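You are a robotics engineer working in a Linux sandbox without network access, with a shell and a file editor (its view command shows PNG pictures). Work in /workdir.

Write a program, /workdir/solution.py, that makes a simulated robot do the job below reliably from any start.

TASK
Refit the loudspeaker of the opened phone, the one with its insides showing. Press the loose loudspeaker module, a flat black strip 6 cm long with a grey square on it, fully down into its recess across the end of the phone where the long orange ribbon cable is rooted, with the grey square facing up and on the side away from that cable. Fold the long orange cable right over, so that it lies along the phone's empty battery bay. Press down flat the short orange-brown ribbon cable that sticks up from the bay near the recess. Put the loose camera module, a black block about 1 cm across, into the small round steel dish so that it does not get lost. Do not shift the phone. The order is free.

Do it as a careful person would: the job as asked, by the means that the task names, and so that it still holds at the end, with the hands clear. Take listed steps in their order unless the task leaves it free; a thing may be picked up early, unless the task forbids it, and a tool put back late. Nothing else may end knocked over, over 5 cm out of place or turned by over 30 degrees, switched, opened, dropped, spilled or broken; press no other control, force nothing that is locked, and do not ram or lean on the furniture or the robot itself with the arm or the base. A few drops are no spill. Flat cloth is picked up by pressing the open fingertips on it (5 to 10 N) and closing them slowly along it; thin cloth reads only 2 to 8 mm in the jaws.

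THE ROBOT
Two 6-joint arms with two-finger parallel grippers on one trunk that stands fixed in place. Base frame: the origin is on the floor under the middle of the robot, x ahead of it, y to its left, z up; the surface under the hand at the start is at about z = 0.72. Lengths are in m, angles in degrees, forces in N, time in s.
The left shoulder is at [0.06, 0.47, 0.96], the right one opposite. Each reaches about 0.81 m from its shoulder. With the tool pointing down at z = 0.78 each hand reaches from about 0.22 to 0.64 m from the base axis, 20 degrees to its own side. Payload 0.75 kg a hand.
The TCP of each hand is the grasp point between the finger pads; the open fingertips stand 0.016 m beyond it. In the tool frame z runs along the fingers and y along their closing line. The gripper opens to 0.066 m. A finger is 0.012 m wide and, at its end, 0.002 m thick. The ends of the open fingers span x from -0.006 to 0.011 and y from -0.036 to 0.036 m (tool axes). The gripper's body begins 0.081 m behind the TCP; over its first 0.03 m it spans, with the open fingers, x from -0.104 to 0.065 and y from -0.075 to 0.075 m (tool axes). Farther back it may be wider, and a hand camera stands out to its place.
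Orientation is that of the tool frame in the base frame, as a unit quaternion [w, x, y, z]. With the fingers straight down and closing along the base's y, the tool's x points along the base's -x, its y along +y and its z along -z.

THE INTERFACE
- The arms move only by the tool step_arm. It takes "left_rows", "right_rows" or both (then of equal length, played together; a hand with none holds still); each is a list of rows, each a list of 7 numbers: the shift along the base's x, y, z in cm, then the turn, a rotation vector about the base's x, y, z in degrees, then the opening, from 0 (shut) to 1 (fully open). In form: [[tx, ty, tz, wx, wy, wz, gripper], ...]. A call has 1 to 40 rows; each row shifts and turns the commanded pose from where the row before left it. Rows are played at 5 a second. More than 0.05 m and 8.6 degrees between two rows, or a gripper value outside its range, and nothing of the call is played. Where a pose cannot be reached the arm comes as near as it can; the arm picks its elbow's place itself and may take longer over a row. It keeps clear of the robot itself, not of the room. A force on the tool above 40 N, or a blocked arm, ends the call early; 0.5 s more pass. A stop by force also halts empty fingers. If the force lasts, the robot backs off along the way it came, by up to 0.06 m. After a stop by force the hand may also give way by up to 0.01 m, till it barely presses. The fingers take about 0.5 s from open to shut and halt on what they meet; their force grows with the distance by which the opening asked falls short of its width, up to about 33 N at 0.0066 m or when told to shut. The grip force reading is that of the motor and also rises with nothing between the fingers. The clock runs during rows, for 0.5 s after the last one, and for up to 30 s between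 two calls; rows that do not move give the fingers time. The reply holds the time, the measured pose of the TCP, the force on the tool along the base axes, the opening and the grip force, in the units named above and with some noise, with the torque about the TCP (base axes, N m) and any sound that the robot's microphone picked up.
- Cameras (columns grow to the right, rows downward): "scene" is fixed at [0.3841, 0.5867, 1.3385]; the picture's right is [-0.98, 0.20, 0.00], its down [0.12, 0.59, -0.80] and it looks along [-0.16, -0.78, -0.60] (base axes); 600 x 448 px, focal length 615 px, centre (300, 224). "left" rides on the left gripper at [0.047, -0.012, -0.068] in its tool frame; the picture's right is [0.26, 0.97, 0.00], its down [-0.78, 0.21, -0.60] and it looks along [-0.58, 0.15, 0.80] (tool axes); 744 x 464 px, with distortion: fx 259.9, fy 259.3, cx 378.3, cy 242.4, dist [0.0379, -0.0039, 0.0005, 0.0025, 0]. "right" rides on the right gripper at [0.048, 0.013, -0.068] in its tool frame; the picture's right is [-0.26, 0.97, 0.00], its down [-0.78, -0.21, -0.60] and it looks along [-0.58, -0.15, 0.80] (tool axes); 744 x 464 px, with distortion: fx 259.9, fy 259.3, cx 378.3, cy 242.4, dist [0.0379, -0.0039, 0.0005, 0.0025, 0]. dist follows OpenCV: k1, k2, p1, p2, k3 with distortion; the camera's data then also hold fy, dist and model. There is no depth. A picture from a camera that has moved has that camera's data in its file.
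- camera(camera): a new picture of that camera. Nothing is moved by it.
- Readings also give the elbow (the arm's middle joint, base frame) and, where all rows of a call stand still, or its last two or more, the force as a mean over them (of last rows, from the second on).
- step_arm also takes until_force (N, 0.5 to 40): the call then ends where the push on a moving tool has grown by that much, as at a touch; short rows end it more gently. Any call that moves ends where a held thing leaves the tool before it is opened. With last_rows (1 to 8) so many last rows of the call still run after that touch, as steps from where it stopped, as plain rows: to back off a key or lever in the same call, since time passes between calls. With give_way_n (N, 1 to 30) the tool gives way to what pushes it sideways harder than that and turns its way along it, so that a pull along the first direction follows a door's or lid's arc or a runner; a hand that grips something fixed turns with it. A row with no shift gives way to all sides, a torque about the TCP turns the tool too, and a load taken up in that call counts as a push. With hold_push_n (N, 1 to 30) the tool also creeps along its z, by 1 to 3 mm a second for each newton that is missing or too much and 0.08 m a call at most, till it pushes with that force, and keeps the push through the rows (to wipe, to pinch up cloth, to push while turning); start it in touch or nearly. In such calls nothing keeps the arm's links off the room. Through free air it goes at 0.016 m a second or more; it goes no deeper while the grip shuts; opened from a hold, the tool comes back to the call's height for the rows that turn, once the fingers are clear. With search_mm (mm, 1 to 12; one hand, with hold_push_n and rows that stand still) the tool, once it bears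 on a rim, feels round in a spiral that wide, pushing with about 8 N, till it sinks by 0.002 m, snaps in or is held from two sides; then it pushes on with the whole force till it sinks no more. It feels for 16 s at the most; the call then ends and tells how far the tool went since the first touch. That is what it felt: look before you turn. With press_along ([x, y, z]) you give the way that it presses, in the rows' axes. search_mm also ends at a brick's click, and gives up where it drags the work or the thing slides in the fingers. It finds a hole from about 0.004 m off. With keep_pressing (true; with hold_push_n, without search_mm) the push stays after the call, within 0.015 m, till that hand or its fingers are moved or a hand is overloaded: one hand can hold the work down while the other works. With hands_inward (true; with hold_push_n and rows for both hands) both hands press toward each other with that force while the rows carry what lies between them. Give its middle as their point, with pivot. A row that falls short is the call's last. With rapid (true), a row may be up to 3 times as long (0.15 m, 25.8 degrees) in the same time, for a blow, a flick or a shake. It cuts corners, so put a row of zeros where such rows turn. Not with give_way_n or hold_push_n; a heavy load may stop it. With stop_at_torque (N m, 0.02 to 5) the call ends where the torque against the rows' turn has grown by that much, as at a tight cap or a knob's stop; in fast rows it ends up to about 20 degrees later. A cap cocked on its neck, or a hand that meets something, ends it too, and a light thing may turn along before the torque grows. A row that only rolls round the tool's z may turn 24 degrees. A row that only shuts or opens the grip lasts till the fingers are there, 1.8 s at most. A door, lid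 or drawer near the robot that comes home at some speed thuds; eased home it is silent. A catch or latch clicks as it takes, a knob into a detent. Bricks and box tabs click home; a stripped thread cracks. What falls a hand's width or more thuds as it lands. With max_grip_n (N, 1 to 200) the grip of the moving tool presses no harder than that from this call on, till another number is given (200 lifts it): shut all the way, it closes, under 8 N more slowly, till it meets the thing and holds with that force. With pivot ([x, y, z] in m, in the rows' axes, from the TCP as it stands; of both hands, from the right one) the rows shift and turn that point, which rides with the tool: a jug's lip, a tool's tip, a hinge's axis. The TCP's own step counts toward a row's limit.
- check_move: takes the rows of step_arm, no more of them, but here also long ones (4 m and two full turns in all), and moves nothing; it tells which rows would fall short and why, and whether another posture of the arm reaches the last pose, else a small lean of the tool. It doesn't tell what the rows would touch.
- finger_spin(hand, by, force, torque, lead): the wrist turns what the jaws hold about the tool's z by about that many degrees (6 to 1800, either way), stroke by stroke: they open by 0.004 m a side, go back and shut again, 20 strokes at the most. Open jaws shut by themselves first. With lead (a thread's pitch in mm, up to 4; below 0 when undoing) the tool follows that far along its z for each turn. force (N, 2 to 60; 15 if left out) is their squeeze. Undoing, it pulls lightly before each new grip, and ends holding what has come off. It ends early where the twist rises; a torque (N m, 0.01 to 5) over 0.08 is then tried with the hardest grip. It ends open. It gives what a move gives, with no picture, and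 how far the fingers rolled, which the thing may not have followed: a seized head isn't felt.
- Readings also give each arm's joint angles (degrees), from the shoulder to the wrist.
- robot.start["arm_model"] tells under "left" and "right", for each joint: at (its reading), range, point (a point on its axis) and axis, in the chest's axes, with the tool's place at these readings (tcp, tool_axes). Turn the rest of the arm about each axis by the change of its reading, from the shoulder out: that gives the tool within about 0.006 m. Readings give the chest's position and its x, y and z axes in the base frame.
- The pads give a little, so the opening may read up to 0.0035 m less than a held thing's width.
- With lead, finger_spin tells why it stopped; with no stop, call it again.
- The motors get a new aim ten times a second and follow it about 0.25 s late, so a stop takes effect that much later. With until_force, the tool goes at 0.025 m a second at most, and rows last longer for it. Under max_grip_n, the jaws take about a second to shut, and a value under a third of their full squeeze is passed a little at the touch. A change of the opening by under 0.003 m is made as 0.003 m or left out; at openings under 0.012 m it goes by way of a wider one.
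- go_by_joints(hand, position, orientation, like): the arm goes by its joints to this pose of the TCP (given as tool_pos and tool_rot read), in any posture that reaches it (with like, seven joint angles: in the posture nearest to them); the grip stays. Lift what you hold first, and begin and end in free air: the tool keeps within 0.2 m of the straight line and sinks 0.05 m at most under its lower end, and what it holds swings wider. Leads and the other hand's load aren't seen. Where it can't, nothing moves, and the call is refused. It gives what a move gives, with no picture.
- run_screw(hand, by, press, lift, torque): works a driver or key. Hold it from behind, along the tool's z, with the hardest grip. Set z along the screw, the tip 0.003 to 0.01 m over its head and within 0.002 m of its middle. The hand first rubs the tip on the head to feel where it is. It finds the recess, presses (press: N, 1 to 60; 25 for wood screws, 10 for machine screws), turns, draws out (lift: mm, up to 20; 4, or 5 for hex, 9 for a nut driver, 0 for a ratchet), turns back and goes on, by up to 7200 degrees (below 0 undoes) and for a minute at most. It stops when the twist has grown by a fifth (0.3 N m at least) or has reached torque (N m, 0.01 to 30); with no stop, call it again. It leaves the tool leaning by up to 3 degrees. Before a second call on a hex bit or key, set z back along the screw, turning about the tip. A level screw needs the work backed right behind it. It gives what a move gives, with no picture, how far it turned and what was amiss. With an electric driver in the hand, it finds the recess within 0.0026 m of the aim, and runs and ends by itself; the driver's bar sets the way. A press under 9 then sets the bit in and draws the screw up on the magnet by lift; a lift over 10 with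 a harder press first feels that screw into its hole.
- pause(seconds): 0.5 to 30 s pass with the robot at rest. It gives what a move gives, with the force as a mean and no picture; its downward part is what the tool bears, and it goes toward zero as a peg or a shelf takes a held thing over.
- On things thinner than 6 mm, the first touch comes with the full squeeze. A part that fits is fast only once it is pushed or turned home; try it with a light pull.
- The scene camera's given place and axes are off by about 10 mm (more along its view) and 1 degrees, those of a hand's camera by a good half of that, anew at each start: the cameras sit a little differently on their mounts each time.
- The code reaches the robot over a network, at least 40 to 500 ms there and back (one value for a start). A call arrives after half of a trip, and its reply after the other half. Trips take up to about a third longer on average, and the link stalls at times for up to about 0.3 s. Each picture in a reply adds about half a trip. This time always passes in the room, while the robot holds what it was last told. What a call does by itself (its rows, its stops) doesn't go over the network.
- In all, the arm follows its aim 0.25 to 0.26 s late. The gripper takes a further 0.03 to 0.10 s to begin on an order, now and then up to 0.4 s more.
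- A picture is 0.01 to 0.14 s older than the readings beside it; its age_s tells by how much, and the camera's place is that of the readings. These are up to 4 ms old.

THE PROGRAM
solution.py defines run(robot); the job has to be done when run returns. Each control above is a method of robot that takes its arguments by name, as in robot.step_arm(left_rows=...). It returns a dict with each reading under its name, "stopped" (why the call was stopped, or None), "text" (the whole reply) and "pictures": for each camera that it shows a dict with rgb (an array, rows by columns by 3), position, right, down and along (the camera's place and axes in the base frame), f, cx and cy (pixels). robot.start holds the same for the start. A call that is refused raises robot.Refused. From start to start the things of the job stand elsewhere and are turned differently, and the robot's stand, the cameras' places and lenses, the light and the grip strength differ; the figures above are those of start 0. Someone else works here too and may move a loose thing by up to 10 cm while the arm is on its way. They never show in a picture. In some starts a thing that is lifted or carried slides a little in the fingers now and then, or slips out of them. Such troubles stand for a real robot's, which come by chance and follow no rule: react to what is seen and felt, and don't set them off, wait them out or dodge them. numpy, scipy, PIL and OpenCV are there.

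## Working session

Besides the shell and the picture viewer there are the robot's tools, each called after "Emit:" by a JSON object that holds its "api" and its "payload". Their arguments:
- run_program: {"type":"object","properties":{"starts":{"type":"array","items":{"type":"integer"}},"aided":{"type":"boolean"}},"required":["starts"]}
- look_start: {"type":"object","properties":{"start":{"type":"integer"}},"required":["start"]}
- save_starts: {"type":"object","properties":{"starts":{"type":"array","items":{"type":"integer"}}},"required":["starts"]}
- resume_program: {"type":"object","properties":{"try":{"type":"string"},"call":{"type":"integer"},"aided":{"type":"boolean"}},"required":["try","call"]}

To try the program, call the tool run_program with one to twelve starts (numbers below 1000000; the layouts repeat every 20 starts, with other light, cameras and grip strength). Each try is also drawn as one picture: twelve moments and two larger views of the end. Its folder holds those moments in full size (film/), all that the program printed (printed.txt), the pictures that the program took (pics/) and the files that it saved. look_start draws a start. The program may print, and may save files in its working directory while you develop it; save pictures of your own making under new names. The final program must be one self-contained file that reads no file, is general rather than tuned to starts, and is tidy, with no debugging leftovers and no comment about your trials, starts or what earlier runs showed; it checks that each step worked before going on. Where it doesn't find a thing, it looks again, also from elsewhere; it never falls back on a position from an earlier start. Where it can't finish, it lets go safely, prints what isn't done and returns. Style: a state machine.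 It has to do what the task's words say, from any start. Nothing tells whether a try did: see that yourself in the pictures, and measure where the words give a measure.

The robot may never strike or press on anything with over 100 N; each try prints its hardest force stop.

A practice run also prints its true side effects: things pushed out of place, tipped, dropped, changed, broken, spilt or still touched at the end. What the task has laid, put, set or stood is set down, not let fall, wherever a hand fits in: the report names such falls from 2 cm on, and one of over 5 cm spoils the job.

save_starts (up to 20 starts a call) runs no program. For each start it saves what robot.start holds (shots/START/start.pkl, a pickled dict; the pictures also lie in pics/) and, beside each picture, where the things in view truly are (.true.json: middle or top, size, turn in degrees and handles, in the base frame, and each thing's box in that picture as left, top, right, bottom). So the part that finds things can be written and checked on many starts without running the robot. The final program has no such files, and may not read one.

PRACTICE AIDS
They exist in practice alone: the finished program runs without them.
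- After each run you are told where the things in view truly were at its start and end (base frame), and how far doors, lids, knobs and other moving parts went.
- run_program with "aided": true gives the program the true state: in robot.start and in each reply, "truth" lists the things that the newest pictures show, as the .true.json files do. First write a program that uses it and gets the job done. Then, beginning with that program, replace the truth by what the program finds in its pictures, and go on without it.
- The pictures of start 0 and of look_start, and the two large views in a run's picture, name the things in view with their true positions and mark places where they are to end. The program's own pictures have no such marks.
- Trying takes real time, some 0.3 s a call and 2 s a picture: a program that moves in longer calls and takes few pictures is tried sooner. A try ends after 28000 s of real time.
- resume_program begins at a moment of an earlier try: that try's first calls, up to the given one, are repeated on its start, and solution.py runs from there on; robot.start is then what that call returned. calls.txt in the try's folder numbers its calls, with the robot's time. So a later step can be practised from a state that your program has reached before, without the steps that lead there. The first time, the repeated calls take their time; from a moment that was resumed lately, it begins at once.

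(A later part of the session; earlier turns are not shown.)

```bash
cd /workdir && sed -n 420,900p core.py
```

```text
        return poses

    def trace(self, view, pose, reach):
        """Find the edges within `reach` of this pose; gives a function for their misfit in pixels, the misfit
        that still counts as a fit for each of them, and the share of all edges that is in view."""
        camera = pose.inv() @ view.pose
        self.points = self.tops.copy()
        self.points[self.walls & (((camera.t - self.tops) * self.brighter).sum(1) > 0), 2] = 0
        scale = view.focal[0] / np.linalg.norm(camera.t)
        misfit, found, visible = self.find(view, self.image(view), camera, round(np.clip(reach * scale, 2, 9)),
                                           0.2 * self.contrast, view.clear)
        slack = np.full(found.sum(), max(0.9, self.slack * scale))
        return lambda pose: misfit(pose.inv() @ view.pose), slack, visible.mean()

    def fit(self, views, guess, spread, reach=2 * MM):
        """Refine a pose on these views; `spread` tells how far it may shift along and turn about its own axes."""
        def misfit(step):
            return np.concatenate([part(guess @ Pose().moved(step)) for part in parts])

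        step = np.zeros(6)
        for share in (1, 0.5, 0):
            pose = guess @ Pose().moved(step)
            parts, slack, visible = zip(*(self.trace(view, pose, share * reach) for view in views))
            slack = np.concatenate(slack)
            if len(slack) < 8:
                return Fit(guess, np.mean(visible), 0.0)
            step = solve(misfit, step, 3 * np.array(spread), 0.4)
        agreeing = (np.abs(misfit(step)) < slack).sum() / (sum(visible) * len(self.tops))
        return Fit(guess @ Pose().moved(step), np.mean(visible), agreeing)

    def locate(self, views, centre, span):
        """The thing's pose as these views show it, or None."""
        best, best_merit = None, self.least
        for guess, score in self.search(views, np.array(centre), span):
            near = sorted(views, key=lambda view: -view.detail(guess.t))
            fits = [fit for fit in (self.fit([view], guess, self.lying) for view in near) if fit.visible > 0.55][:3]
            merit = score + np.median([fit.agreeing for fit in fits]) if fits else 0
            if merit > best_merit:
                best, best_merit = max(fits, key=lambda fit: fit.agreeing).pose, merit
        return best

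    def find_again(self, view, was):
        """The thing's pose if it still lies about where it was, else None."""
        pose, visible, agreeing = self.fit([view], was, self.lying)
        return pose if visible > 0.3 and agreeing > 0.75 else None


class Module(Shape):
    """A square block with a flat tail. Its outline depends much on the view, so a close look goes by its silhouette."""

    FLAT = [np.array([(x, y, z) for x, y in box(-4, 4, -4, 4) for z in (0, 3.5)]) * MM,
            np.array([(-4, 3, 0.3), (-7.6, 4.4, 0.3), (-7.5, 0.3, 0.3), (-4, -3.2, 0.3)]) * MM]
    ON_EDGE = [np.array([(x, y, z) for x, y in box(-1.8, 1.8, -4, 4) for z in (0, 8)]) * MM]

    def shade(self, view, grid):
        """The image on the grid, with a middling value where the view does not tell it, and where it does."""
        image, clear = view.from_above(grid, self.image(view), view.clear)
        return np.where(clear > 0.99, np.clip(image, 0.2, 0.85), 0.7).astype(np.float32), clear > 0.99

    def find_again(self, view, was):
        grid = Grid(Pose(t=was.t), 0.018, 0.018, 0.3 * MM)
        image, _ = self.shade(view, grid)
        near = np.linalg.norm(grid.points() - was.t, axis=-1) < 0.01
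        best, best_contrast = None, 0.27
        for (parts, likely), yaw in itertools.product([(self.FLAT, 1), (self.ON_EDGE, 0.9)],
                                                      np.radians(np.arange(0, 360, 4))):
            inside = np.zeros_like(image)
            for corners in parts:
                cells = grid.cell_of(view.ground(view.pose.inv() @ Pose.flat(*was.t[:2], yaw) @ corners))
                cv2.fillConvexPoly(inside, cv2.convexHull(np.round(cells[:, ::-1] * 16).astype(np.int32)), 1, shift=4)
            around = cv2.dilate(inside, disc(11)) - inside
            contrast = cv2.filter2D(image, -1, around / around.sum() - inside / inside.sum()) * near * likely
            if contrast.max() > best_contrast:
                best, best_contrast = Pose.flat(*grid.peak(contrast)[:2], yaw), contrast.max()
        return best

    def spots(self, views, grid):
        """By how much each point of the grid is darker than most of a small ring around it."""
        images, clear = np.moveaxis([self.shade(view, grid) for view in views], 1, 0)
        weights = clear * [view.detail(grid.points()) for view in views] + 1e-4
        image = blurred(np.average(images, 0, weights), 1.5 * MM / grid.cell)
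        ring = [np.round(turn(Z * k * np.pi / 8)[0, :2] * 9 * MM / grid.cell).astype(int) for k in range(16)]
        return np.percentile([np.roll(image, step, (0, 1)) for step in ring], 25, axis=0) - image


# The phone's frame is that of the seated loudspeaker: x runs from its grey square to the long cable, y along the phone.
PHONE = Shape("phone", [
    (box(-7.5, -1.5, 14.9, 20.9), 1.5, -1),     # printed code and dark strips in the battery bay
    (box(9.7, 16.2, 22.8, 81.4), 1.5, -1),
    (box(-20.8, -14.8, 83.7, 94.8), 1.5, -1),
    (box(20.2, 25.6, 22.6, 34.6), 1.5, -1),
    (box(20.5, 25.6, 68.7, 86.3), 1.5, -1),
    (box(-12.9, -6.2, 102.1, 120.9), 5.1, 1),   # shields on the main board
    (box(-3.3, 9.9, 107.2, 121.3), 5.1, 1),
    (box(-2.5, 5.1, 99.3, 105.6), 4.8, 1),
    (box(11.9, 24.5, 101.2, 122.9), 4.9, 1),
    (box(-29.6, -13.5, 115.6, 121.8), 5.1, 1),
], cell=2 * MM, turns=120, contrast=0.35)
PHONE_CLOSE = Shape("phone", PHONE.outlines, cell=1 * MM, turns=1, contrast=0.35)
SCREW_POSTS = np.array([(-27, -8.3, 2), (-0.8, 6.8, 2), (14.2, 6.9, 2), (18.3, -5.5, 2)]) * MM    # brass, in the recess
SPEAKER_OUTLINE = [(-29.8, -7.5), (-26.5, -10.5), (19.8, -10.5), (21.3, -8.1), (27.8, -8), (29.5, -5.6), (29.8, 3.9),
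                   (21.3, 10.5), (-29.8, 10.5)]
GREY_SQUARE = [(-24, -8.6), (-7.9, -8.6), (-5.4, -6), (-5.4, 6.5), (-24, 6.5)]
SPEAKER_BODY = np.array([(x, y, 3) for x in range(0, 25, 3) for y in (-6, -3, 0, 3)]) * MM
SPEAKER = Shape("loudspeaker", [(SPEAKER_OUTLINE, 2.8, -1), (GREY_SQUARE, 3.2, 1)],
                cell=1.5 * MM, turns=72, contrast=0.35, solid=True)
SQUARE = Shape("grey square", [(GREY_SQUARE, 3.2, 1)], cell=0.8 * MM, turns=1, contrast=0.2)
MODULE_OUTLINE = [(3.9, -3.9), (3.9, 3.9), (-3.8, 3.9), (-3.8, 2.5), (-7.5, 4.3), (-7.3, 0.3), (-3.9, -2.7),
                  (-3.9, -3.9)]
MODULE = Module("camera module", [(MODULE_OUTLINE, 3.3, -1)],
                cell=1 * MM, turns=24, contrast=0.9, tan=0.5, solid=True, least=0.95)
DISH = Shape("dish", [([(35 * np.cos(a), 35 * np.sin(a)) for a in np.arange(36) * np.pi / 18], 16.0, -1)],
             cell=2 * MM, turns=1, contrast=0.6, tan=1.0, slack=1.2 * MM, lying=LYING[:5] + [0.001])
DISH_FLOOR, DISH_FLOOR_RADIUS = 1.5 * MM, 21 * MM


def has_black_body(views, speaker):
    """Whether the views show black where a loudspeaker with this pose has its body."""
    dark = []
    for view in views:
        pixels = view.project(speaker @ np.vstack([SQUARE.middle, SPEAKER_BODY]))
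        light, clear = sample(view.light, pixels), sample(view.clear, pixels) > 0.99
        dark += list(light[1:][clear[1:] & clear[0]] < 0.7 * light[0])
    return len(dark) > 10 and np.mean(dark) > 0.85


def dark_spot_in_dish(view, dish):
    """The area of the largest small dark spot on the dish's floor."""
    grid = Grid(dish.moved(Z * (DISH_FLOOR + 2 * MM)), 0.035, 0.035, 0.5 * MM)
    grey, clear = np.nan_to_num(view.from_above(grid, blurred(view.grey, 0.8), view.clear))
    floor = np.linalg.norm((grid.points() - dish.t)[..., :2], axis=-1) < DISH_FLOOR_RADIUS
    dark = (grey < 0.7 * cv2.morphologyEx(grey, cv2.MORPH_CLOSE, disc(29))) & floor & (clear > 0.99)
    stats = cv2.connectedComponentsWithStats(cv2.morphologyEx(dark.astype(np.uint8), cv2.MORPH_OPEN, disc(7)))[2]
    return stats[1:, cv2.CC_STAT_AREA].max(initial=0) * grid.cell ** 2


class Cable:
    """A ribbon hinged on the phone. Its angle counts from lying flat along the bay."""

    def __init__(self, name, root, hinge_yaw, skew, length, width):
        self.name, self.skew, self.length, self.width = name, skew, length, width
        self.hinge = Pose(turn(Z * hinge_yaw), np.array(root) * MM)

    def point(self, distance, angle):
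        """A point of the ribbon's middle line, in the phone's frame."""
        return self.hinge @ np.multiply.outer(distance, (self.skew, np.cos(angle), np.sin(angle)))

    def angle(self, views, phone):
        """The angle at which the ribbon's outer part best covers the orange in these views, and how well it does.

        A view counts only where it shows the ribbon's face.
        """
        angles, distances = np.radians(np.arange(-4, 160)), np.linspace(0.45, 0.9, 12) * self.length
        line = np.array([self.point(distances, angle) for angle in angles])
        across = np.array([-0.8, -0.3, 0, 0.3, 0.8])[:, None, None, None] * self.width * self.hinge.R[:, 0]
        score, weight = 0, 0.3
        for view in views:
            pixels = view.project(phone @ (line + across))
            sideways = unit(np.gradient(pixels[2], axis=1))[..., ::-1] * (1, -1)
            face = np.clip(np.abs(((pixels[3] - pixels[1]) * sideways).sum(-1)) / 3 - 0.3, 0, 1)
            face *= (sample(view.clear, pixels) > 0.99).all(0)
            orange = np.clip(np.nan_to_num(sample(view.red, pixels)) / 0.25, 0, 1)
            score += (face * (orange[1:4].mean(0) - orange[[0, 4]].mean(0) / 2)).mean(1)
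            weight += face.mean(1)
        return angles[(score / weight).argmax()], (score / weight).max()


LONG_CABLE = Cable("long cable", (28.8, 12, 7), np.radians(9.5), 0.15, 88 * MM, 8 * MM)
SHORT_CABLE = Cable("short cable", (-22, 13, 3), 0, 0, 36 * MM, 10 * MM)


# ---------------------------------------------------------------- arms

JOINTS = [0, 1, 3, 4, 5, 6]                             # the readings that belong to real joints
SHOULDER = np.eye(6)[1]                                 # the joint that lowers the arm
TIP_CORNER = 6.3 * MM                                   # from the middle of a finger's end to where it touches
WRIST_BACK = 0.216                                      # from the fingertips to the wrist's centre
STIFFNESS = np.array([150, 200, 340, 90, 90, 22])       # N m per radian
FRICTION = np.radians([0.15, 1.3, 0.35, 0.25, 0.35, 0.25])  # how far each joint trails its command
JITTER = np.radians([0.1, 0.25, 0.4, 0.15, 0.3, 0.2])   # scatter of where each joint comes to rest
SPARE = np.radians([4, 3, 20, 4, 4, 12])                # kept from each joint's limits
TOUCH_FORCE = 6.5                                       # newtons; a little more than the joints' friction reads as
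BODY_FRONT, BODY_TOP = 0.181, 0.914                     # the platform that the arms stand on
ROOM = 6 * MM                                           # kept between the hand and that platform or low things
HAND_CORNERS = np.array([(x, side * y, z) for x, y in ((-0.107, 0.03), (0, 0.08), (0.075, 0.04))
                         for side in (-1, 1) for z in (-0.1, -0.17)])
OFFSET_SPREAD = np.r_[np.radians([0.5, 0.5, 0.5, 4, 4, 6, 0.4, 0.4]), [4 * MM] * 3, [1 * MM] * 3]


def stance(point, heading, lean):
    """Fingertip pose with a level closing line and the lowest part of the fingers' ends at this point.

    At heading 0 the camera is on the far side of the hand; a positive lean swings the fingers its way.
    """
    R = turn(Z * heading) @ turn(-Y * lean) @ np.diag([1, -1, -1])
    ahead = TIP_HALF_WIDTH * np.clip(lean / 0.4, -0.8, 0.8)
    return Pose(R, np.add(point, turn(Z * heading) @ (ahead, 0, TIP_CORNER * abs(np.sin(lean)))))


class Arm:
    """One arm, steered by the true pose of its fingertips in spite of friction and false readings."""

    def __init__(self, robot, side):
        self.robot, self.side = robot, side
        self.sign = 1 if side == "left" else -1
        model, chest = robot.start["arm_model"][side], np.array(robot.start["chest position"])
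        self.zero, self.limits = np.radians(model["at"])[JOINTS], np.radians(model["range"])[JOINTS]
        self.pivots, self.axes = np.array(model["point"])[JOINTS] + chest, unit(model["axis"])[JOINTS]
        self.shoulder = self.pivots[1]
        self.rest = stance((0.36, 0.32 * self.sign, 1.0), np.pi, 0)
        self.ready = stance((0.38, 0.1 * self.sign, 0.93), np.pi, 0)
        tool_axes = Rotation.from_matrix(np.array(model["tool_axes"]).T).as_matrix()
        self.tool = Pose(tool_axes, chest + model["tcp"])
        self.offsets = np.zeros(14)     # six joints, tilt and shift of the arm's foot, shift of the fingers
        self.gaps, self.gap = [], np.zeros(6)
        self._take(robot.start)
        self.given_mount = self.mount = self._read_tip().inv() @ given_place(robot.start["pictures"][side])
        self.command, self.grip = self.joints.copy(), self.opening
        self._forget_trail()

    def _forget_trail(self):
        """Each joint comes to rest off its command by a sag and by its friction; both are learnt on the way."""
        self.trail = np.stack([np.zeros(6), FRICTION], 1)
        self.trail_doubt = np.array([np.diag([np.radians(1.5), f / 4]) ** 2 for f in FRICTION])

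    # -- kinematics

    def forward(self, joints):
        """Fingertip pose and Jacobian for these joint angles."""
        chain, axes, pivots = Pose(), [], []
        for axis, pivot, angle in zip(self.axes, self.pivots, joints - self.zero):
            axes.append(chain.R @ axis)
            pivots.append(chain @ pivot)
            R = turn(axis * angle)
            chain = chain @ Pose(R, pivot - R @ pivot)
        tip = chain @ self.tool @ TIP
        return tip, np.vstack([np.cross(axes, tip.t - pivots).T, np.transpose(axes)])

    def inverse(self, tip, seed):
        """Joint angles near `seed` that give this fingertip pose, or None."""
        joints = np.array(seed)
        for _ in range(40):
            pose, J = self.forward(joints)
            error = pose.step_to(tip)
            if np.abs(error).max() < 1e-5:
                return joints
            step = np.linalg.solve(J.T @ J + 1e-6 * np.eye(6), J.T @ error)
            joints += step * min(1, 0.3 / np.abs(step).max())
        return None

    def _corrections(self, offsets):
        tilt = turn((*offsets[6:8], 0))
        return Pose(tilt, self.shoulder - tilt @ self.shoulder + offsets[8:11]), Pose(t=offsets[11:])

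    def modelled(self, joints, offsets=None):
        """The true pose of the fingertips at these joint readings."""
        offsets = self.offsets if offsets is None else offsets
        foot, fingers = self._corrections(offsets)
        return foot @ self.forward(joints + offsets[:6])[0] @ fingers

    @property
    def tip(self):
        return self.modelled(self.joints)

    def joints_for(self, tip, seed=None):
        """The joint readings at which the fingertips truly have this pose, or None."""
        foot, fingers = self._corrections(self.offsets)
        if seed is None:
            reach = tip.t - self.shoulder
            swing = np.arctan2(-self.sign * reach[1], reach[0])
            seed = np.array([swing, 0.4, 1.5, 0, 1.1, wrapped(swing + np.pi + self.sign * tip.yaw)])
        joints = self.inverse(foot.inv() @ tip @ fingers.inv(), seed + self.offsets[:6])
        return None if joints is None else seed + wrapped(joints - self.offsets[:6] - seed)

    def reaches(self, tip, least_spare=SPARE, room=ROOM):
        """The joint readings for this pose if it is within easy reach and clear of the robot's body, else None."""
        if np.linalg.norm(tip @ (-Z * WRIST_BACK) - self.shoulder) > 0.65:
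            return None
        joints = self.joints_for(tip)
        if joints is None:
            return None
        spare = np.minimum(joints - self.limits[:, 0], self.limits[:, 1] - joints)
        corners = self.forward(joints)[0] @ HAND_CORNERS
        clear = (corners[:, 0] > BODY_FRONT + room) | (corners[:, 2] > BODY_TOP + room)
        clear &= (tip @ HAND_CORNERS)[:, 2] > TABLE + 0.022 + room
        return joints if (spare > least_spare).all() and clear.all() else None

    # -- readings

    def _read_tip(self):
        w, x, y, z = self.reply[self.side + "_tool_rot"]
        return Pose(Rotation.from_quat([x, y, z, w]).as_matrix(), self.reply[self.side + "_tool_pos"]) @ TIP

    def _take(self, reply):
        self.reply = reply
        coarse = np.radians(reply[self.side + "_joint angles"])[JOINTS]
        tip = self._read_tip()
        fine = self.inverse(tip.moved(self.gap[:3] + tip.R @ self.gap[3:]), coarse)
        self.joints = coarse if fine is None else fine
        self.opening = reply[self.side + "_gripper_width"]
        self.force = np.array(reply[self.side + "_ft_force"])

    def _learn_gap(self, tip):
        """The readings miss the pose that comes with a picture by a fixed shift in base axes and one in tool axes."""
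        self.gaps.append(np.c_[np.eye(3), tip.R, np.clip(tip.t - self._read_tip().t, -3 * MM, 3 * MM)])
        rows = np.vstack(self.gaps + [0.2 * np.eye(6, 7)])
        self.gap = np.linalg.lstsq(rows[:, :6], rows[:, 6], rcond=None)[0]

    @property
    def holding(self):
        return bool(self.grip == 0 and self.opening > 1.5 * MM)

    def photograph(self):
        picture = self.robot.camera(camera=self.side)["pictures"][self.side]
        tip = given_place(picture) @ self.given_mount.inv()
        self._learn_gap(tip)
        joints = self.inverse(tip, self.joints)
        if joints is not None:
            self.joints = joints
        view = View(picture, self, self.joints)
        view.pose = self.tip @ self.mount
        return view

    # -- motion

    def _play(self, commands, **options):
        """Send the motors through these joint commands, one row each or more where the step is long."""
        commands = np.clip(commands, *(self.limits + (0.01, -0.01)).T)
        rows, before = [], self.forward(self.command)[0] @ TIP.inv()
        for command in commands:
            after = self.forward(command)[0] @ TIP.inv()
            step = before.step_to(after)
            parts = int(max(np.linalg.norm(step[:3]) / 0.048, np.linalg.norm(step[3:]) / 0.145)) + 1
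            row = [*(step[:3] * 100 / parts), *np.degrees(step[3:] / parts), np.clip(self.grip / FULL_OPENING, 0, 1)]
            rows += [[float(value) for value in row]] * parts
            before = after
        self.command = commands[-1]
        for first in range(0, len(rows), 40):
            self._take(self.robot.step_arm(**{self.side + "_rows": rows[first:first + 40]}, **options))
            if self.reply["stopped"] or "out of reach" in self.reply["text"]:
                self.command = self.joints.copy()
                self._forget_trail()
                raise Failed(f"the {self.side} arm did not get there: {self.reply['stopped'] or 'out of reach'}")

    def _learn_trail(self, goal, way, travel):
        """Update each joint's sag and friction from how far it missed its goal."""
        for k in np.flatnonzero(np.abs(way) > 0.5):
            row, doubt = np.array([1, -way[k]]), self.trail_doubt[k]
            doubt += np.diag([np.radians(0.02) + 0.02 * travel, FRICTION[k] * (0.02 + 0.2 * min(travel, 1))]) ** 2
            gain = doubt @ row / (row @ doubt @ row + JITTER[k] ** 2)
            self.trail[k] = np.clip(self.trail[k] + gain * (self.joints[k] - goal[k]),
                                    (-0.07, 0.3 * FRICTION[k]), (0.07, 2 * FRICTION[k]))
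            doubt -= np.outer(gain, row @ doubt)

    def _path(self, tips, pace):
        """Joint goals, one a row, that take the fingertips along straight lines through these poses."""
        goals, place = [self.joints], self.tip.t
        for tip in tips:
            first, last = goals[-1], self.joints_for(tip)
            if last is None:
                raise Failed(f"the {self.side} arm cannot reach {tip.t.round(3)}")
            roll = first[5] + wrapped(last[5] - first[5])
            last[5] = roll if abs(roll) < np.radians(190) else wrapped(roll)
            last = np.clip(last, *self.limits.T)
            count = int(max(np.linalg.norm(tip.t - place) / pace, np.abs(last - first).max() / min(8 * pace, 0.13))) + 1
            for share in np.arange(1, count) / count:
                between = first + share * (last - first)
                straight = self.joints_for(Pose(self.modelled(between).R, place + share * (tip.t - place)), between)
                goals.append(between if straight is None else straight)
            goals.append(last)
            place = tip.t
        return goals

    def follow(self, tips, pace=0.02, free=True):
        """Move the fingertips through these poses, `pace` a row, pushing each joint through its friction."""
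        goals = self._path(tips, pace)
        sag, friction = self.trail.T
        way, anchor, commands = np.zeros(6), goals[0], []
        for goal in goals[1:]:
            moving = np.abs(goal - anchor) > np.radians(0.025)
            way, anchor = np.where(moving, np.sign(goal - anchor), way), np.where(moving, goal, anchor)
            commands.append(goal - sag + way * friction)
        eased = goals[-1] - sag + way * friction * (1, 0.3, 0.7, 1, 1, 1)
        self._play(commands + [commands[-1]] * 2 + [eased] * free)
        if free:
            self._learn_trail(goals[-1], way, np.linalg.norm((goals[-1] - goals[0])[:5]))

    def go(self, tip, pace=0.02, within=2 * MM, within_height=1.5 * MM):
        """Move to this pose and correct until the fingertips rest that close to it, sideways and in height."""
        if np.linalg.norm(self.tip.t - tip.t) > 3 * MM:
            self.follow([tip], pace)
        for _ in range(24):
            error = self.tip.step_to(tip)
            aside = np.linalg.norm(error[:2])
            if abs(error[2]) > max(within, within_height) or aside > 4 * MM or np.linalg.norm(error[3:]) > 0.05:
                self.follow([tip], pace)
            elif aside > within or abs(error[5]) * 0.04 > within:
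                self._nudge(error)
            else:
                return
        if np.linalg.norm(self.tip.t - tip.t) > 2 * MM + within:
            raise Failed(f"the {self.side} hand does not settle at {tip.t.round(3)}")

    def _nudge(self, error):
        """Take out most of a small error: sideways with the wrist, which sticks least, in height with the shoulder."""
        J, share = self.forward(self.joints)[1], np.array([0.2, 0, 0, 1, 1, 1])
        step = 0.6 * share * (np.linalg.pinv(J[[0, 1, 5]] * share) @ error[[0, 1, 5]])
        step[1] = 0.5 * error[2] / J[2, 1]
        self._play([self.command + step])

    def touch_down(self, tip, beyond=4 * MM):
        """Lower the fingertips till they touch, at most `beyond` under this pose; gives how far over it they stop."""
        self.follow([tip.moved(Z * max(3.5 * MM - beyond, MM))], 5 * MM, free=False)
        for _ in range(12):
            before = self.tip.t[2]
            left = before - tip.t[2] + beyond
            if left < 0.4 * MM:
                self._play([self.command - SHOULDER * 0.7 * self.trail[1, 1]] * 2)     # or the hand would go on sinking
                break
            self._play([self.command + self._yield(-Z * np.clip(left / (2.5 * MM), 0.4, 2))] * 2)
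            if before - self.tip.t[2] < 0.25 * MM and self.force[2] > TOUCH_FORCE:
                break
        return self.tip.t[2] - tip.t[2]

    def correct_height(self, error):
        """Take out an error in the fingertips' height that a touch has shown."""
        self.offsets[10] -= error

    def lift_off(self):
        """Leave a surface by the shoulder alone, so that the fingertips do not drag on it."""
        self._play([self.joints - self.trail[:, 0] - SHOULDER * (self.trail[1, 1] + 0.015)] * 2)

    def _yield(self, force):
        """By how much the joints' commands must lead for the fingertips to exert this force."""
        return self.forward(self.joints)[1][:3].T @ force / STIFFNESS

    def press(self, force):
        """From a light touch, push down until the force reads about this much."""
        for _ in range(6):
            missing = min(force - self.force[2], 35 - np.linalg.norm(self.force))
            if missing < 3:
                return
            self._play([self.command + self._yield(-Z * min(missing / 2, 8))] * 4)

    def set_opening(self, width, **options):
        self.grip = width
        self._play([self.command] * 3, **options)

    def park(self):
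        """Go to a resting place off to the side, from free air; this also makes the motors' aim known again."""
        tool, self.command = self.rest @ TIP.inv(), self.inverse(self.rest, self.joints_for(self.rest))
        x, y, z, w = Rotation.from_matrix(tool.R).as_quat().tolist()
        self._take(self.robot.go_by_joints(hand=self.side, position=tool.t.tolist(), orientation=[w, x, y, z],
                                           like=np.degrees(np.insert(self.command, 2, 0)).tolist()))
        self._forget_trail()


def calibrate(arms, views):
    """Find each camera's mount, then the offsets under which all views agree on the table's grain."""
    own = [[view for view in views if view.arm is arm] for arm in arms]
    for arm, group in zip(arms, own):
        arm.mount = find_mount(group, arm.given_mount)
    pairs = [pair for group in own for pair in itertools.combinations(group, 2)] + list(zip(*own))

    def cameras(offsets):
        return {view: arm.modelled(view.joints, part) @ arm.mount
                for arm, group, part in zip(arms, own, np.split(offsets, 2)) for view in group}

    def misfit(offsets):
        poses = cameras(offsets)
        return np.concatenate([grain_misfit(a, poses[a], rays, poses[b], twins) for a, b, rays, twins in matches])

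    offsets = np.concatenate([arm.offsets for arm in arms])
    for search in (0.04, 0.02, 0.003):
        for view, pose in cameras(offsets).items():
            view.pose = pose
        matches = [(a, b, *match_grain(a, b, search)) for a, b in pairs]
        matches = [match for match in matches if len(match[2])]
        if len(matches) < len(views):
            raise Failed("too little of the table's grain was matched")
        offsets = solve(misfit, offsets, np.tile(OFFSET_SPREAD, 2), rounds=6)
```

```bash
cd /workdir && sed -n 900,1250p core.py
```

```text
        offsets = solve(misfit, offsets, np.tile(OFFSET_SPREAD, 2), rounds=6)
    if np.median(np.abs(misfit(offsets))) > 0.8:
        raise Failed("the views do not agree")
    for view, pose in cameras(offsets).items():
        view.pose = pose
    for arm, part in zip(arms, np.split(offsets, 2)):
        arm.offsets = part


# ---------------------------------------------------------------- the bench

CLEAR = TABLE + 0.125       # fingertips at this height pass over a standing cable
CARRY = TABLE + 0.025       # things are carried just over the dish's rim
GRIP_FORCE = 20             # newtons
BENCH, BENCH_SPAN = (0.44, 0, TABLE), (0.24, 0.34)
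CHART = Grid(Pose(t=BENCH), 0.32, 0.56, 0.01)                # for how tall things are
SPOTS = Grid(Pose(t=BENCH + Z * 3 * MM), *BENCH_SPAN, 1 * MM)   # for small things on the table
TALL = 0.25                 # the height that is feared where no view shows the table
OVER_PHONE = (0, 0.055, 0.03)   # in the phone's frame
LEANS = np.radians(np.arange(-40, 31, 5))
# Fingertips' place (y toward the hand's own side), heading (toward the other side) and lean, in degrees.
SURVEY = [((0.38, 0.10, 0.91), -170, 0), ((0.40, 0.10, 0.89), -90, 10), ((0.42, 0.10, 0.89), 10, 25),
          ((0.50, 0.02, 0.88), 25, 35), ((0.38, -0.02, 0.87), 20, 25), ((0.38, 0.08, 0.86), -25, 0)]
LOOKOUTS = [((0.33, 0.12, 0.93), 0, 20), ((0.46, 0.14, 0.93), -20, 20), ((0.44, 0.02, 0.90), 20, 30)]

Option = collections.namedtuple("Option", "cost poses")


def awkward(lean):
    """Cost of a lean: a little toward the camera's side gives the best view."""
    return abs(lean - 0.1) + max(-lean, 0)


def hover(tip, height=CLEAR):
    """The pose drawn back along the fingers to this height."""
    return tip @ Pose(t=Z * min((height - tip.t[2]) / tip.R[2, 2], 0))


def raised(tip, height=CARRY):
    """The pose straight above or below, at this height."""
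    return tip.moved(Z * (height - tip.t[2]))


def level(pose):
    """The same place and heading, flat on the table."""
    return Pose.flat(*pose.t[:2], pose.yaw)


def apart(first, second):
    return np.linalg.norm((first.t - second.t)[:2])


def shows_table(views, points):
    """Whether one of these views shows the bare table at or behind each point, so that nothing stands there."""
    return np.any([sample(view.wood * view.clear, view.project(points)) > 0.5 for view in views], 0)


def skyline(views):
    """For each spot of the chart, a height that is safely over whatever stands on it or close to it."""
    heights = np.full(CHART.points().shape[:2], TALL, np.float32)
    for height in np.linspace(0.18, 0, 10):
        heights[shows_table(views, CHART.points() + Z * height)] = height
    return blurred(cv2.dilate(heights, disc(5)), 1.5) + TABLE + 0.02


class Bench:
    """Both arms at the bench, and what they know of the things on it."""

    def __init__(self, robot):
        self.arms = [Arm(robot, "left"), Arm(robot, "right")]
        self.arm = None         # the working arm; the other rests at the side
        self.places = {}        # where each thing was last seen
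        self.views = []         # pictures of the bench as it is now
        self.view = None        # the last picture in which a thing was spotted
        self.skyline = None     # how high the things on the bench may stand
        self.old_spots = None   # the dark spots that are not the camera module
        self.bumps = []         # places where the fingers could not get down to the table
        self.source = None      # the fingertips' pose where the held thing was gripped
        self.held = None        # that thing's pose in the fingertip frame

    # -- getting about

    def choose(self, options, arms=None, spare=SPARE):
        """The arm and poses of the cheapest option that one arm reaches without unwinding its wrist, or None."""
        @functools.cache
        def reaches(arm, pose):
            return None if arm.reaches(hover(pose), spare) is None else arm.reaches(pose, spare)

        for _, poses in sorted(options, key=lambda option: option.cost):
            stretch = {arm: max(np.linalg.norm(pose.t - arm.shoulder) for pose in poses) - 0.05 * (arm is self.arm)
                       for arm in arms or self.arms}
            for arm in sorted(stretch, key=stretch.get):
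                joints = list(itertools.takewhile(lambda q: q is not None, (reaches(arm, pose) for pose in poses)))
                rolls = [q[5] for q in joints + [arm.joints] * arm.holding]
                if len(joints) == len(poses) and np.ptp(rolls) < 1.2 * np.pi:
                    return arm, poses
        return None

    def insist(self, options, arms=None):
        """As `choose`, but if need be close to the joints' limits."""
        options = list(options)
        plan = self.choose(options, arms) or self.choose(options, arms, SPARE / 5)
        if plan is None:
            raise Failed("the place is out of reach")
        return plan

    def rise(self):
        """Draw the working hand straight up, then back to a clear height."""
        tip = self.arm.tip
        if tip.t[2] < CLEAR - 0.01:
            lifted = raised(tip, max(CARRY, tip.t[2]))
            self.arm.follow([lifted, hover(lifted)], 0.012)

    def use(self, arm):
        """Make this arm the working one, or neither; the other goes out of the way."""
        if self.arm not in (arm, None):
            self.rise()
            self.arm.follow([self.arm.ready, self.arm.rest], 0.04)
        before, self.arm = self.arm, arm
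        if arm not in (before, None):
            arm.follow([arm.ready], 0.04)

    def come_over(self, arm, tip, opening=FULL_OPENING):
        self.use(arm)
        self.rise()
        arm.grip = opening
        arm.follow([hover(tip)], 0.03)

    # -- looking

    def tour(self, arm, stations, shift=(0, 0, 0)):
        views = []
        for point, heading, lean in stations:
            point = np.add(point, shift) * (1, arm.sign, 1)
            self.come_over(arm, stance(point, -arm.sign * np.radians(heading), np.radians(lean)))
            views.append(arm.photograph())
        return views

    def take_stock(self):
        """Note from the present views where the things are, and what else there is on the bench."""
        self.places = {shape: shape.locate(self.views, BENCH, BENCH_SPAN) for shape in (PHONE, SPEAKER, MODULE, DISH)}
        self.skyline = skyline(self.views)
        spots = np.where(shows_table(self.views, SPOTS.points()), MODULE.spots(self.views, SPOTS), 1)
        self.old_spots = cv2.dilate(np.maximum(spots, 0), disc(7))
        if self.places[MODULE]:
            self.old_spots[np.linalg.norm(SPOTS.points() - self.places[MODULE].t, axis=-1) < 0.014] = 0

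    def new_spot(self):
        """The place of a small dark thing that has come to lie on the bare table, or None."""
        darker = MODULE.spots(self.views, SPOTS) - self.old_spots
        return level(Pose(t=SPOTS.peak(darker))) if darker.max() > 0.28 else None

    def find(self, shape):
        """Where the thing was last seen; if that is not known, look for it from above with either hand."""
        views = []
        for arm in sorted(self.arms, key=lambda arm: arm is not self.arm):
            if self.places.get(shape) is None:
                self.views = views = views + self.tour(arm, LOOKOUTS)
                self.places[shape] = shape.locate(views, BENCH, BENCH_SPAN)
        if self.places[shape] is None and shape is MODULE:
            self.places[shape] = self.new_spot()
        if self.places[shape] is None:
            raise Failed(f"the {shape.name} is not to be seen")
        return self.places[shape]

    def spot(self, shape):
        """Look at a thing from where the hand is, and note its place."""
        self.view = view = self.arm.photograph()
        was = level(self.places[shape])
        self.places[shape] = pose = shape.find_again(view, was) or shape.locate([view], was.t, (0.14, 0.14))
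        if pose is None:
            raise Moved(f"the {shape.name} is not where it was")
        if apart(pose, was) > 0.01:
            self.views = [view]

    def confirm(self, shape, pose):
        """Look at a thing again; gives `pose`, which was planned for its last place, put right for its true one."""
        was = level(self.places[shape])
        self.spot(shape)
        now = level(self.places[shape])
        turned = 0 if shape is DISH else wrapped(now.yaw - was.yaw, np.pi / 2 if shape is MODULE else 2 * np.pi)
        righted = Pose.flat(*now.t[:2], was.yaw + turned) @ was.inv() @ pose
        if apart(now, was) > 0.01 or (abs(turned) > 0.2 and shape is not MODULE):
            raise Moved(f"the {shape.name} has been moved")
        if self.arm.reaches(righted, SPARE / 10, 0) is None:
            raise Moved(f"the {shape.name} needs another approach")
        return righted

    def cluttered(self, points):
        """The share of these points of the table that no view shows bare, or where the fingers have met something."""
        bare = shows_table(self.views, points)
        for bump in self.bumps:
            bare &= np.linalg.norm(points - bump, axis=-1) > 8 * MM
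        return 1 - bare.mean(-1)

    def hindrance(self, tip):
        """Cost of a fingertip pose: of its lean, and of how deep the hand may get among tall things on its way."""
        corners = tip @ np.vstack([HAND_CORNERS - Z * back for back in (0, 0.04, 0.08)])
        depth = sample(self.skyline, CHART.cell_of(corners)[:, ::-1]) - corners[:, 2]
        return awkward(np.arcsin(tip.R[2, 0])) + 20 * np.nan_to_num(depth).max(initial=0)

    # -- loose things

    def grips(self, shape, quarters=range(4), most_clutter=1):
        """Ways to grip a thing on the table, as (cost, fingertip pose); odd quarters close along its length."""
        place, ways = level(self.find(shape)), []
        for quarter in quarters:
            frame = place @ Pose(turn(Z * quarter * np.pi / 2))
            gap = self.opening_for(shape, frame) / 2
            clutter = self.cluttered(frame @ [(x * MM, side * (gap + y * MM), 0)
                                              for x in (-6, 0, 6) for y in (0, 3, 6) for side in (-1, 1)])
            if clutter <= most_clutter:
                tips = [stance(frame.t, frame.yaw, lean) for lean in LEANS]
                ways += [(4 * clutter + 0.5 * (quarter % 2) + self.hindrance(tip), tip) for tip in tips]
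        return ways

    def plan_move(self, shape, options):
        """Choose among the options for moving a thing; if none will do, look over the bench and choose again."""
        plan = self.choose(options())
        if plan is None:
            self.places[shape] = None
            plan = self.choose(options())
        return plan

    def opening_for(self, shape, tip):
        return min(np.ptp(shape.tops @ self.places[shape].R.T @ tip.R[:, 1]) + 0.011, FULL_OPENING)

    def pick(self, shape, arm, grasp):
        """Grip a thing that lies on the table, and lift it a little."""
        self.come_over(arm, grasp, self.opening_for(shape, grasp))
        grasp = self.confirm(shape, grasp)
        arm.go(hover(grasp, TABLE + 0.03), 0.015, 2 * MM)
        grasp = self.confirm(shape, grasp)
        arm.go(grasp.moved(Z * 8 * MM), 0.008, 0.7 * MM)
        error = arm.touch_down(grasp)
        if error > 3 * MM:
            self.bumps += [grasp @ (Y * side * arm.opening / 2) for side in (-1, 1)]
            raise Failed(f"the fingers met something beside the {shape.name}")
        self.source = grasp
        self.take(shape, grasp.inv() @ level(self.places[shape]))
        arm.correct_height(error)

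    def take(self, shape, held):
        """Close the fingers on a thing that has this pose in their frame, and lift it a little."""
        arm, self.held, self.places[shape] = self.arm, held, None
        arm.set_opening(0, max_grip_n=GRIP_FORCE)
        if not arm.holding or not -10 * MM < arm.opening - np.ptp((held @ shape.tops)[:, 1]) < 3 * MM:
            self.release()
            raise Failed(f"the fingers did not close on the {shape.name} alone")
        arm.follow([raised(arm.tip)], 6 * MM)
        if not arm.holding:
            raise Failed(f"the {shape.name} is not in the fingers")

    def release(self):
        self.source = None
        self.arm.set_opening(min(self.arm.opening + 0.01, FULL_OPENING))
        self.rise()

    def set_down(self, tip):
        """Carry the held thing over to where the fingertips have this pose, and let go of it there."""
        self.arm.follow([raised(self.arm.tip, max(CARRY, self.arm.tip.t[2])), raised(tip)], 0.012)
        self.arm.go(tip.moved(Z * 8 * MM), 6 * MM, 2 * MM)
        self.arm.follow([tip.moved(Z * 1.5 * MM)], 4 * MM)
        self.release()

    def bring_closer(self, shape, goal):
        """Move a thing that no grip takes straight to its goal to a bare spot as near to that goal as can be."""
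        place, grips = level(self.find(shape)), self.grips(shape)
        radius = np.hypot(*shape.tops[:, :2].T).max() + 0.018
        around = radius / 5 * np.array([(x, y, 0) for x in range(-5, 6) for y in range(-5, 6) if np.hypot(x, y) <= 5])
        spots = Grid(Pose(t=BENCH), 0.12, 0.22, 0.02).points().reshape(-1, 3)
        moves = [(20 * clutter, Pose.flat(*spot[:2], goal.yaw if shape is SPEAKER else place.yaw))
                 for spot, clutter in zip(spots, self.cluttered(spots[:, None] + around)) if clutter < 0.05]
        arm, (grasp, drop) = self.insist(
            Option(cost + crowding + 10 * apart(move, goal), [grasp, move @ place.inv() @ grasp])
            for cost, grasp in grips for crowding, move in moves)
        self.pick(shape, arm, grasp)
        self.set_down(drop)
        self.places[shape] = drop @ self.held

    # -- the phone

    def look_at_phone(self, points=(), quarters=(0, 2)):
        """Look at the phone from above; gives poses that take the same hand's fingertips through these points of it.

        In quarters 0 and 2 the fingers close along the phone's length.
        """
        phone = level(self.find(PHONE))
        marks = phone @ np.array([OVER_PHONE, *points[::max(len(points) // 3, 1)], *points[-1:]])
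        arm, poses = self.insist(
            Option(awkward(lean), [stance(mark, phone.yaw + quarter * np.pi / 2, lean) for mark in marks])
            for quarter in quarters for lean in LEANS)
        self.come_over(arm, poses[0])
        over = self.confirm(PHONE, poses[0])
        return [over.moved(level(self.places[PHONE]).R @ np.subtract(point, OVER_PHONE)) for point in points]

    def look_from(self, point):
        """A view with the fingers pointing at this point of the phone's frame."""
        phone = level(self.places[PHONE])
        arm, (pose,) = self.insist(Option(awkward(lean), [stance(phone @ point, phone.yaw + half * np.pi, lean)])
                                   for half in (0, 1) for lean in LEANS)
        self.come_over(arm, pose)
        return arm.photograph()

    def track_phone(self, view):
        """Note the phone's place exactly, from a view close to its recess."""
        was = level(self.places[PHONE])
        fits = [PHONE_CLOSE.fit([view], was @ Pose(t=Y * shift * MM), NEAR) for shift in (0, -2.5, 2.5)]
        pose, _, agreeing = max(fits, key=lambda fit: fit.agreeing)
        if agreeing < 0.55:
            raise Failed("the phone is not clear in the picture")
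        self.places[PHONE] = pose

    def stroke(self, points, opening):
        """Sweep the fingertips through these points of the phone's frame; shut ones end with a touch."""
        poses = self.look_at_phone(points)
        arm = self.arm
        self.come_over(arm, poses[0], opening)
        arm.go(poses[0].moved(Z * 0.02), 0.015, 2 * MM)
        arm.go(poses[0], 0.01, 1.5 * MM)
        arm.follow(poses[1:-1], 5 * MM)
        if not opening:
            arm.touch_down(poses[-1])
            arm.lift_off()
        self.rise()


# ---------------------------------------------------------------- the job

SEAT = np.array([-0.3, -1.8, 2.2]) * MM     # the middle of the recess's floor, in the phone's frame
IN_PLACE = Pose()                           # the loudspeaker's pose in the frame of that seat
PHONE_MIDDLE, PHONE_SIZE = np.array([(2, 62, 0), (74, 151, 7)]) * MM
SPEAKER_SIZE = np.array([59.6, 21, 3]) * MM
RELEASE = 9 * MM            # the loudspeaker is let go this far over that floor, the fingers clear of the phone's rim
DIVIDER, RIM = 6.4 * MM, 7.6 * MM   # heights of the recess's walls: the one toward the bay, and the others
LEVEL = np.radians(2.5)     # it lies level when it is seen to tilt by less
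PLAY = np.array([6, 3, 3]) * MM     # how far from its place it may be seen to lie within those walls
PRESS_FORCE = 28            # newtons
FLAT = np.radians(14)       # a cable that is seen lower than this lies flat
UPRIGHT = np.radians(80)    # the shut fingers can lay down a cable that is lower than this
PHONE_LOOKOUTS = np.array([(60, 30, 30), (30, -25, 30), (30, 115, 30)]) * MM    # in the phone's frame
MOST_ATTEMPTS = 12          # for each part of the job
MOST_STEPS = 250


class Job(Bench):
    """The state machine. Each state is a method that takes one step and returns the next state.

    Each part of the job has a state that checks it by eye. That state either passes or leads to the states
    that do the work, and these lead back to it. The job ends when all checks pass in a row.
    """
```

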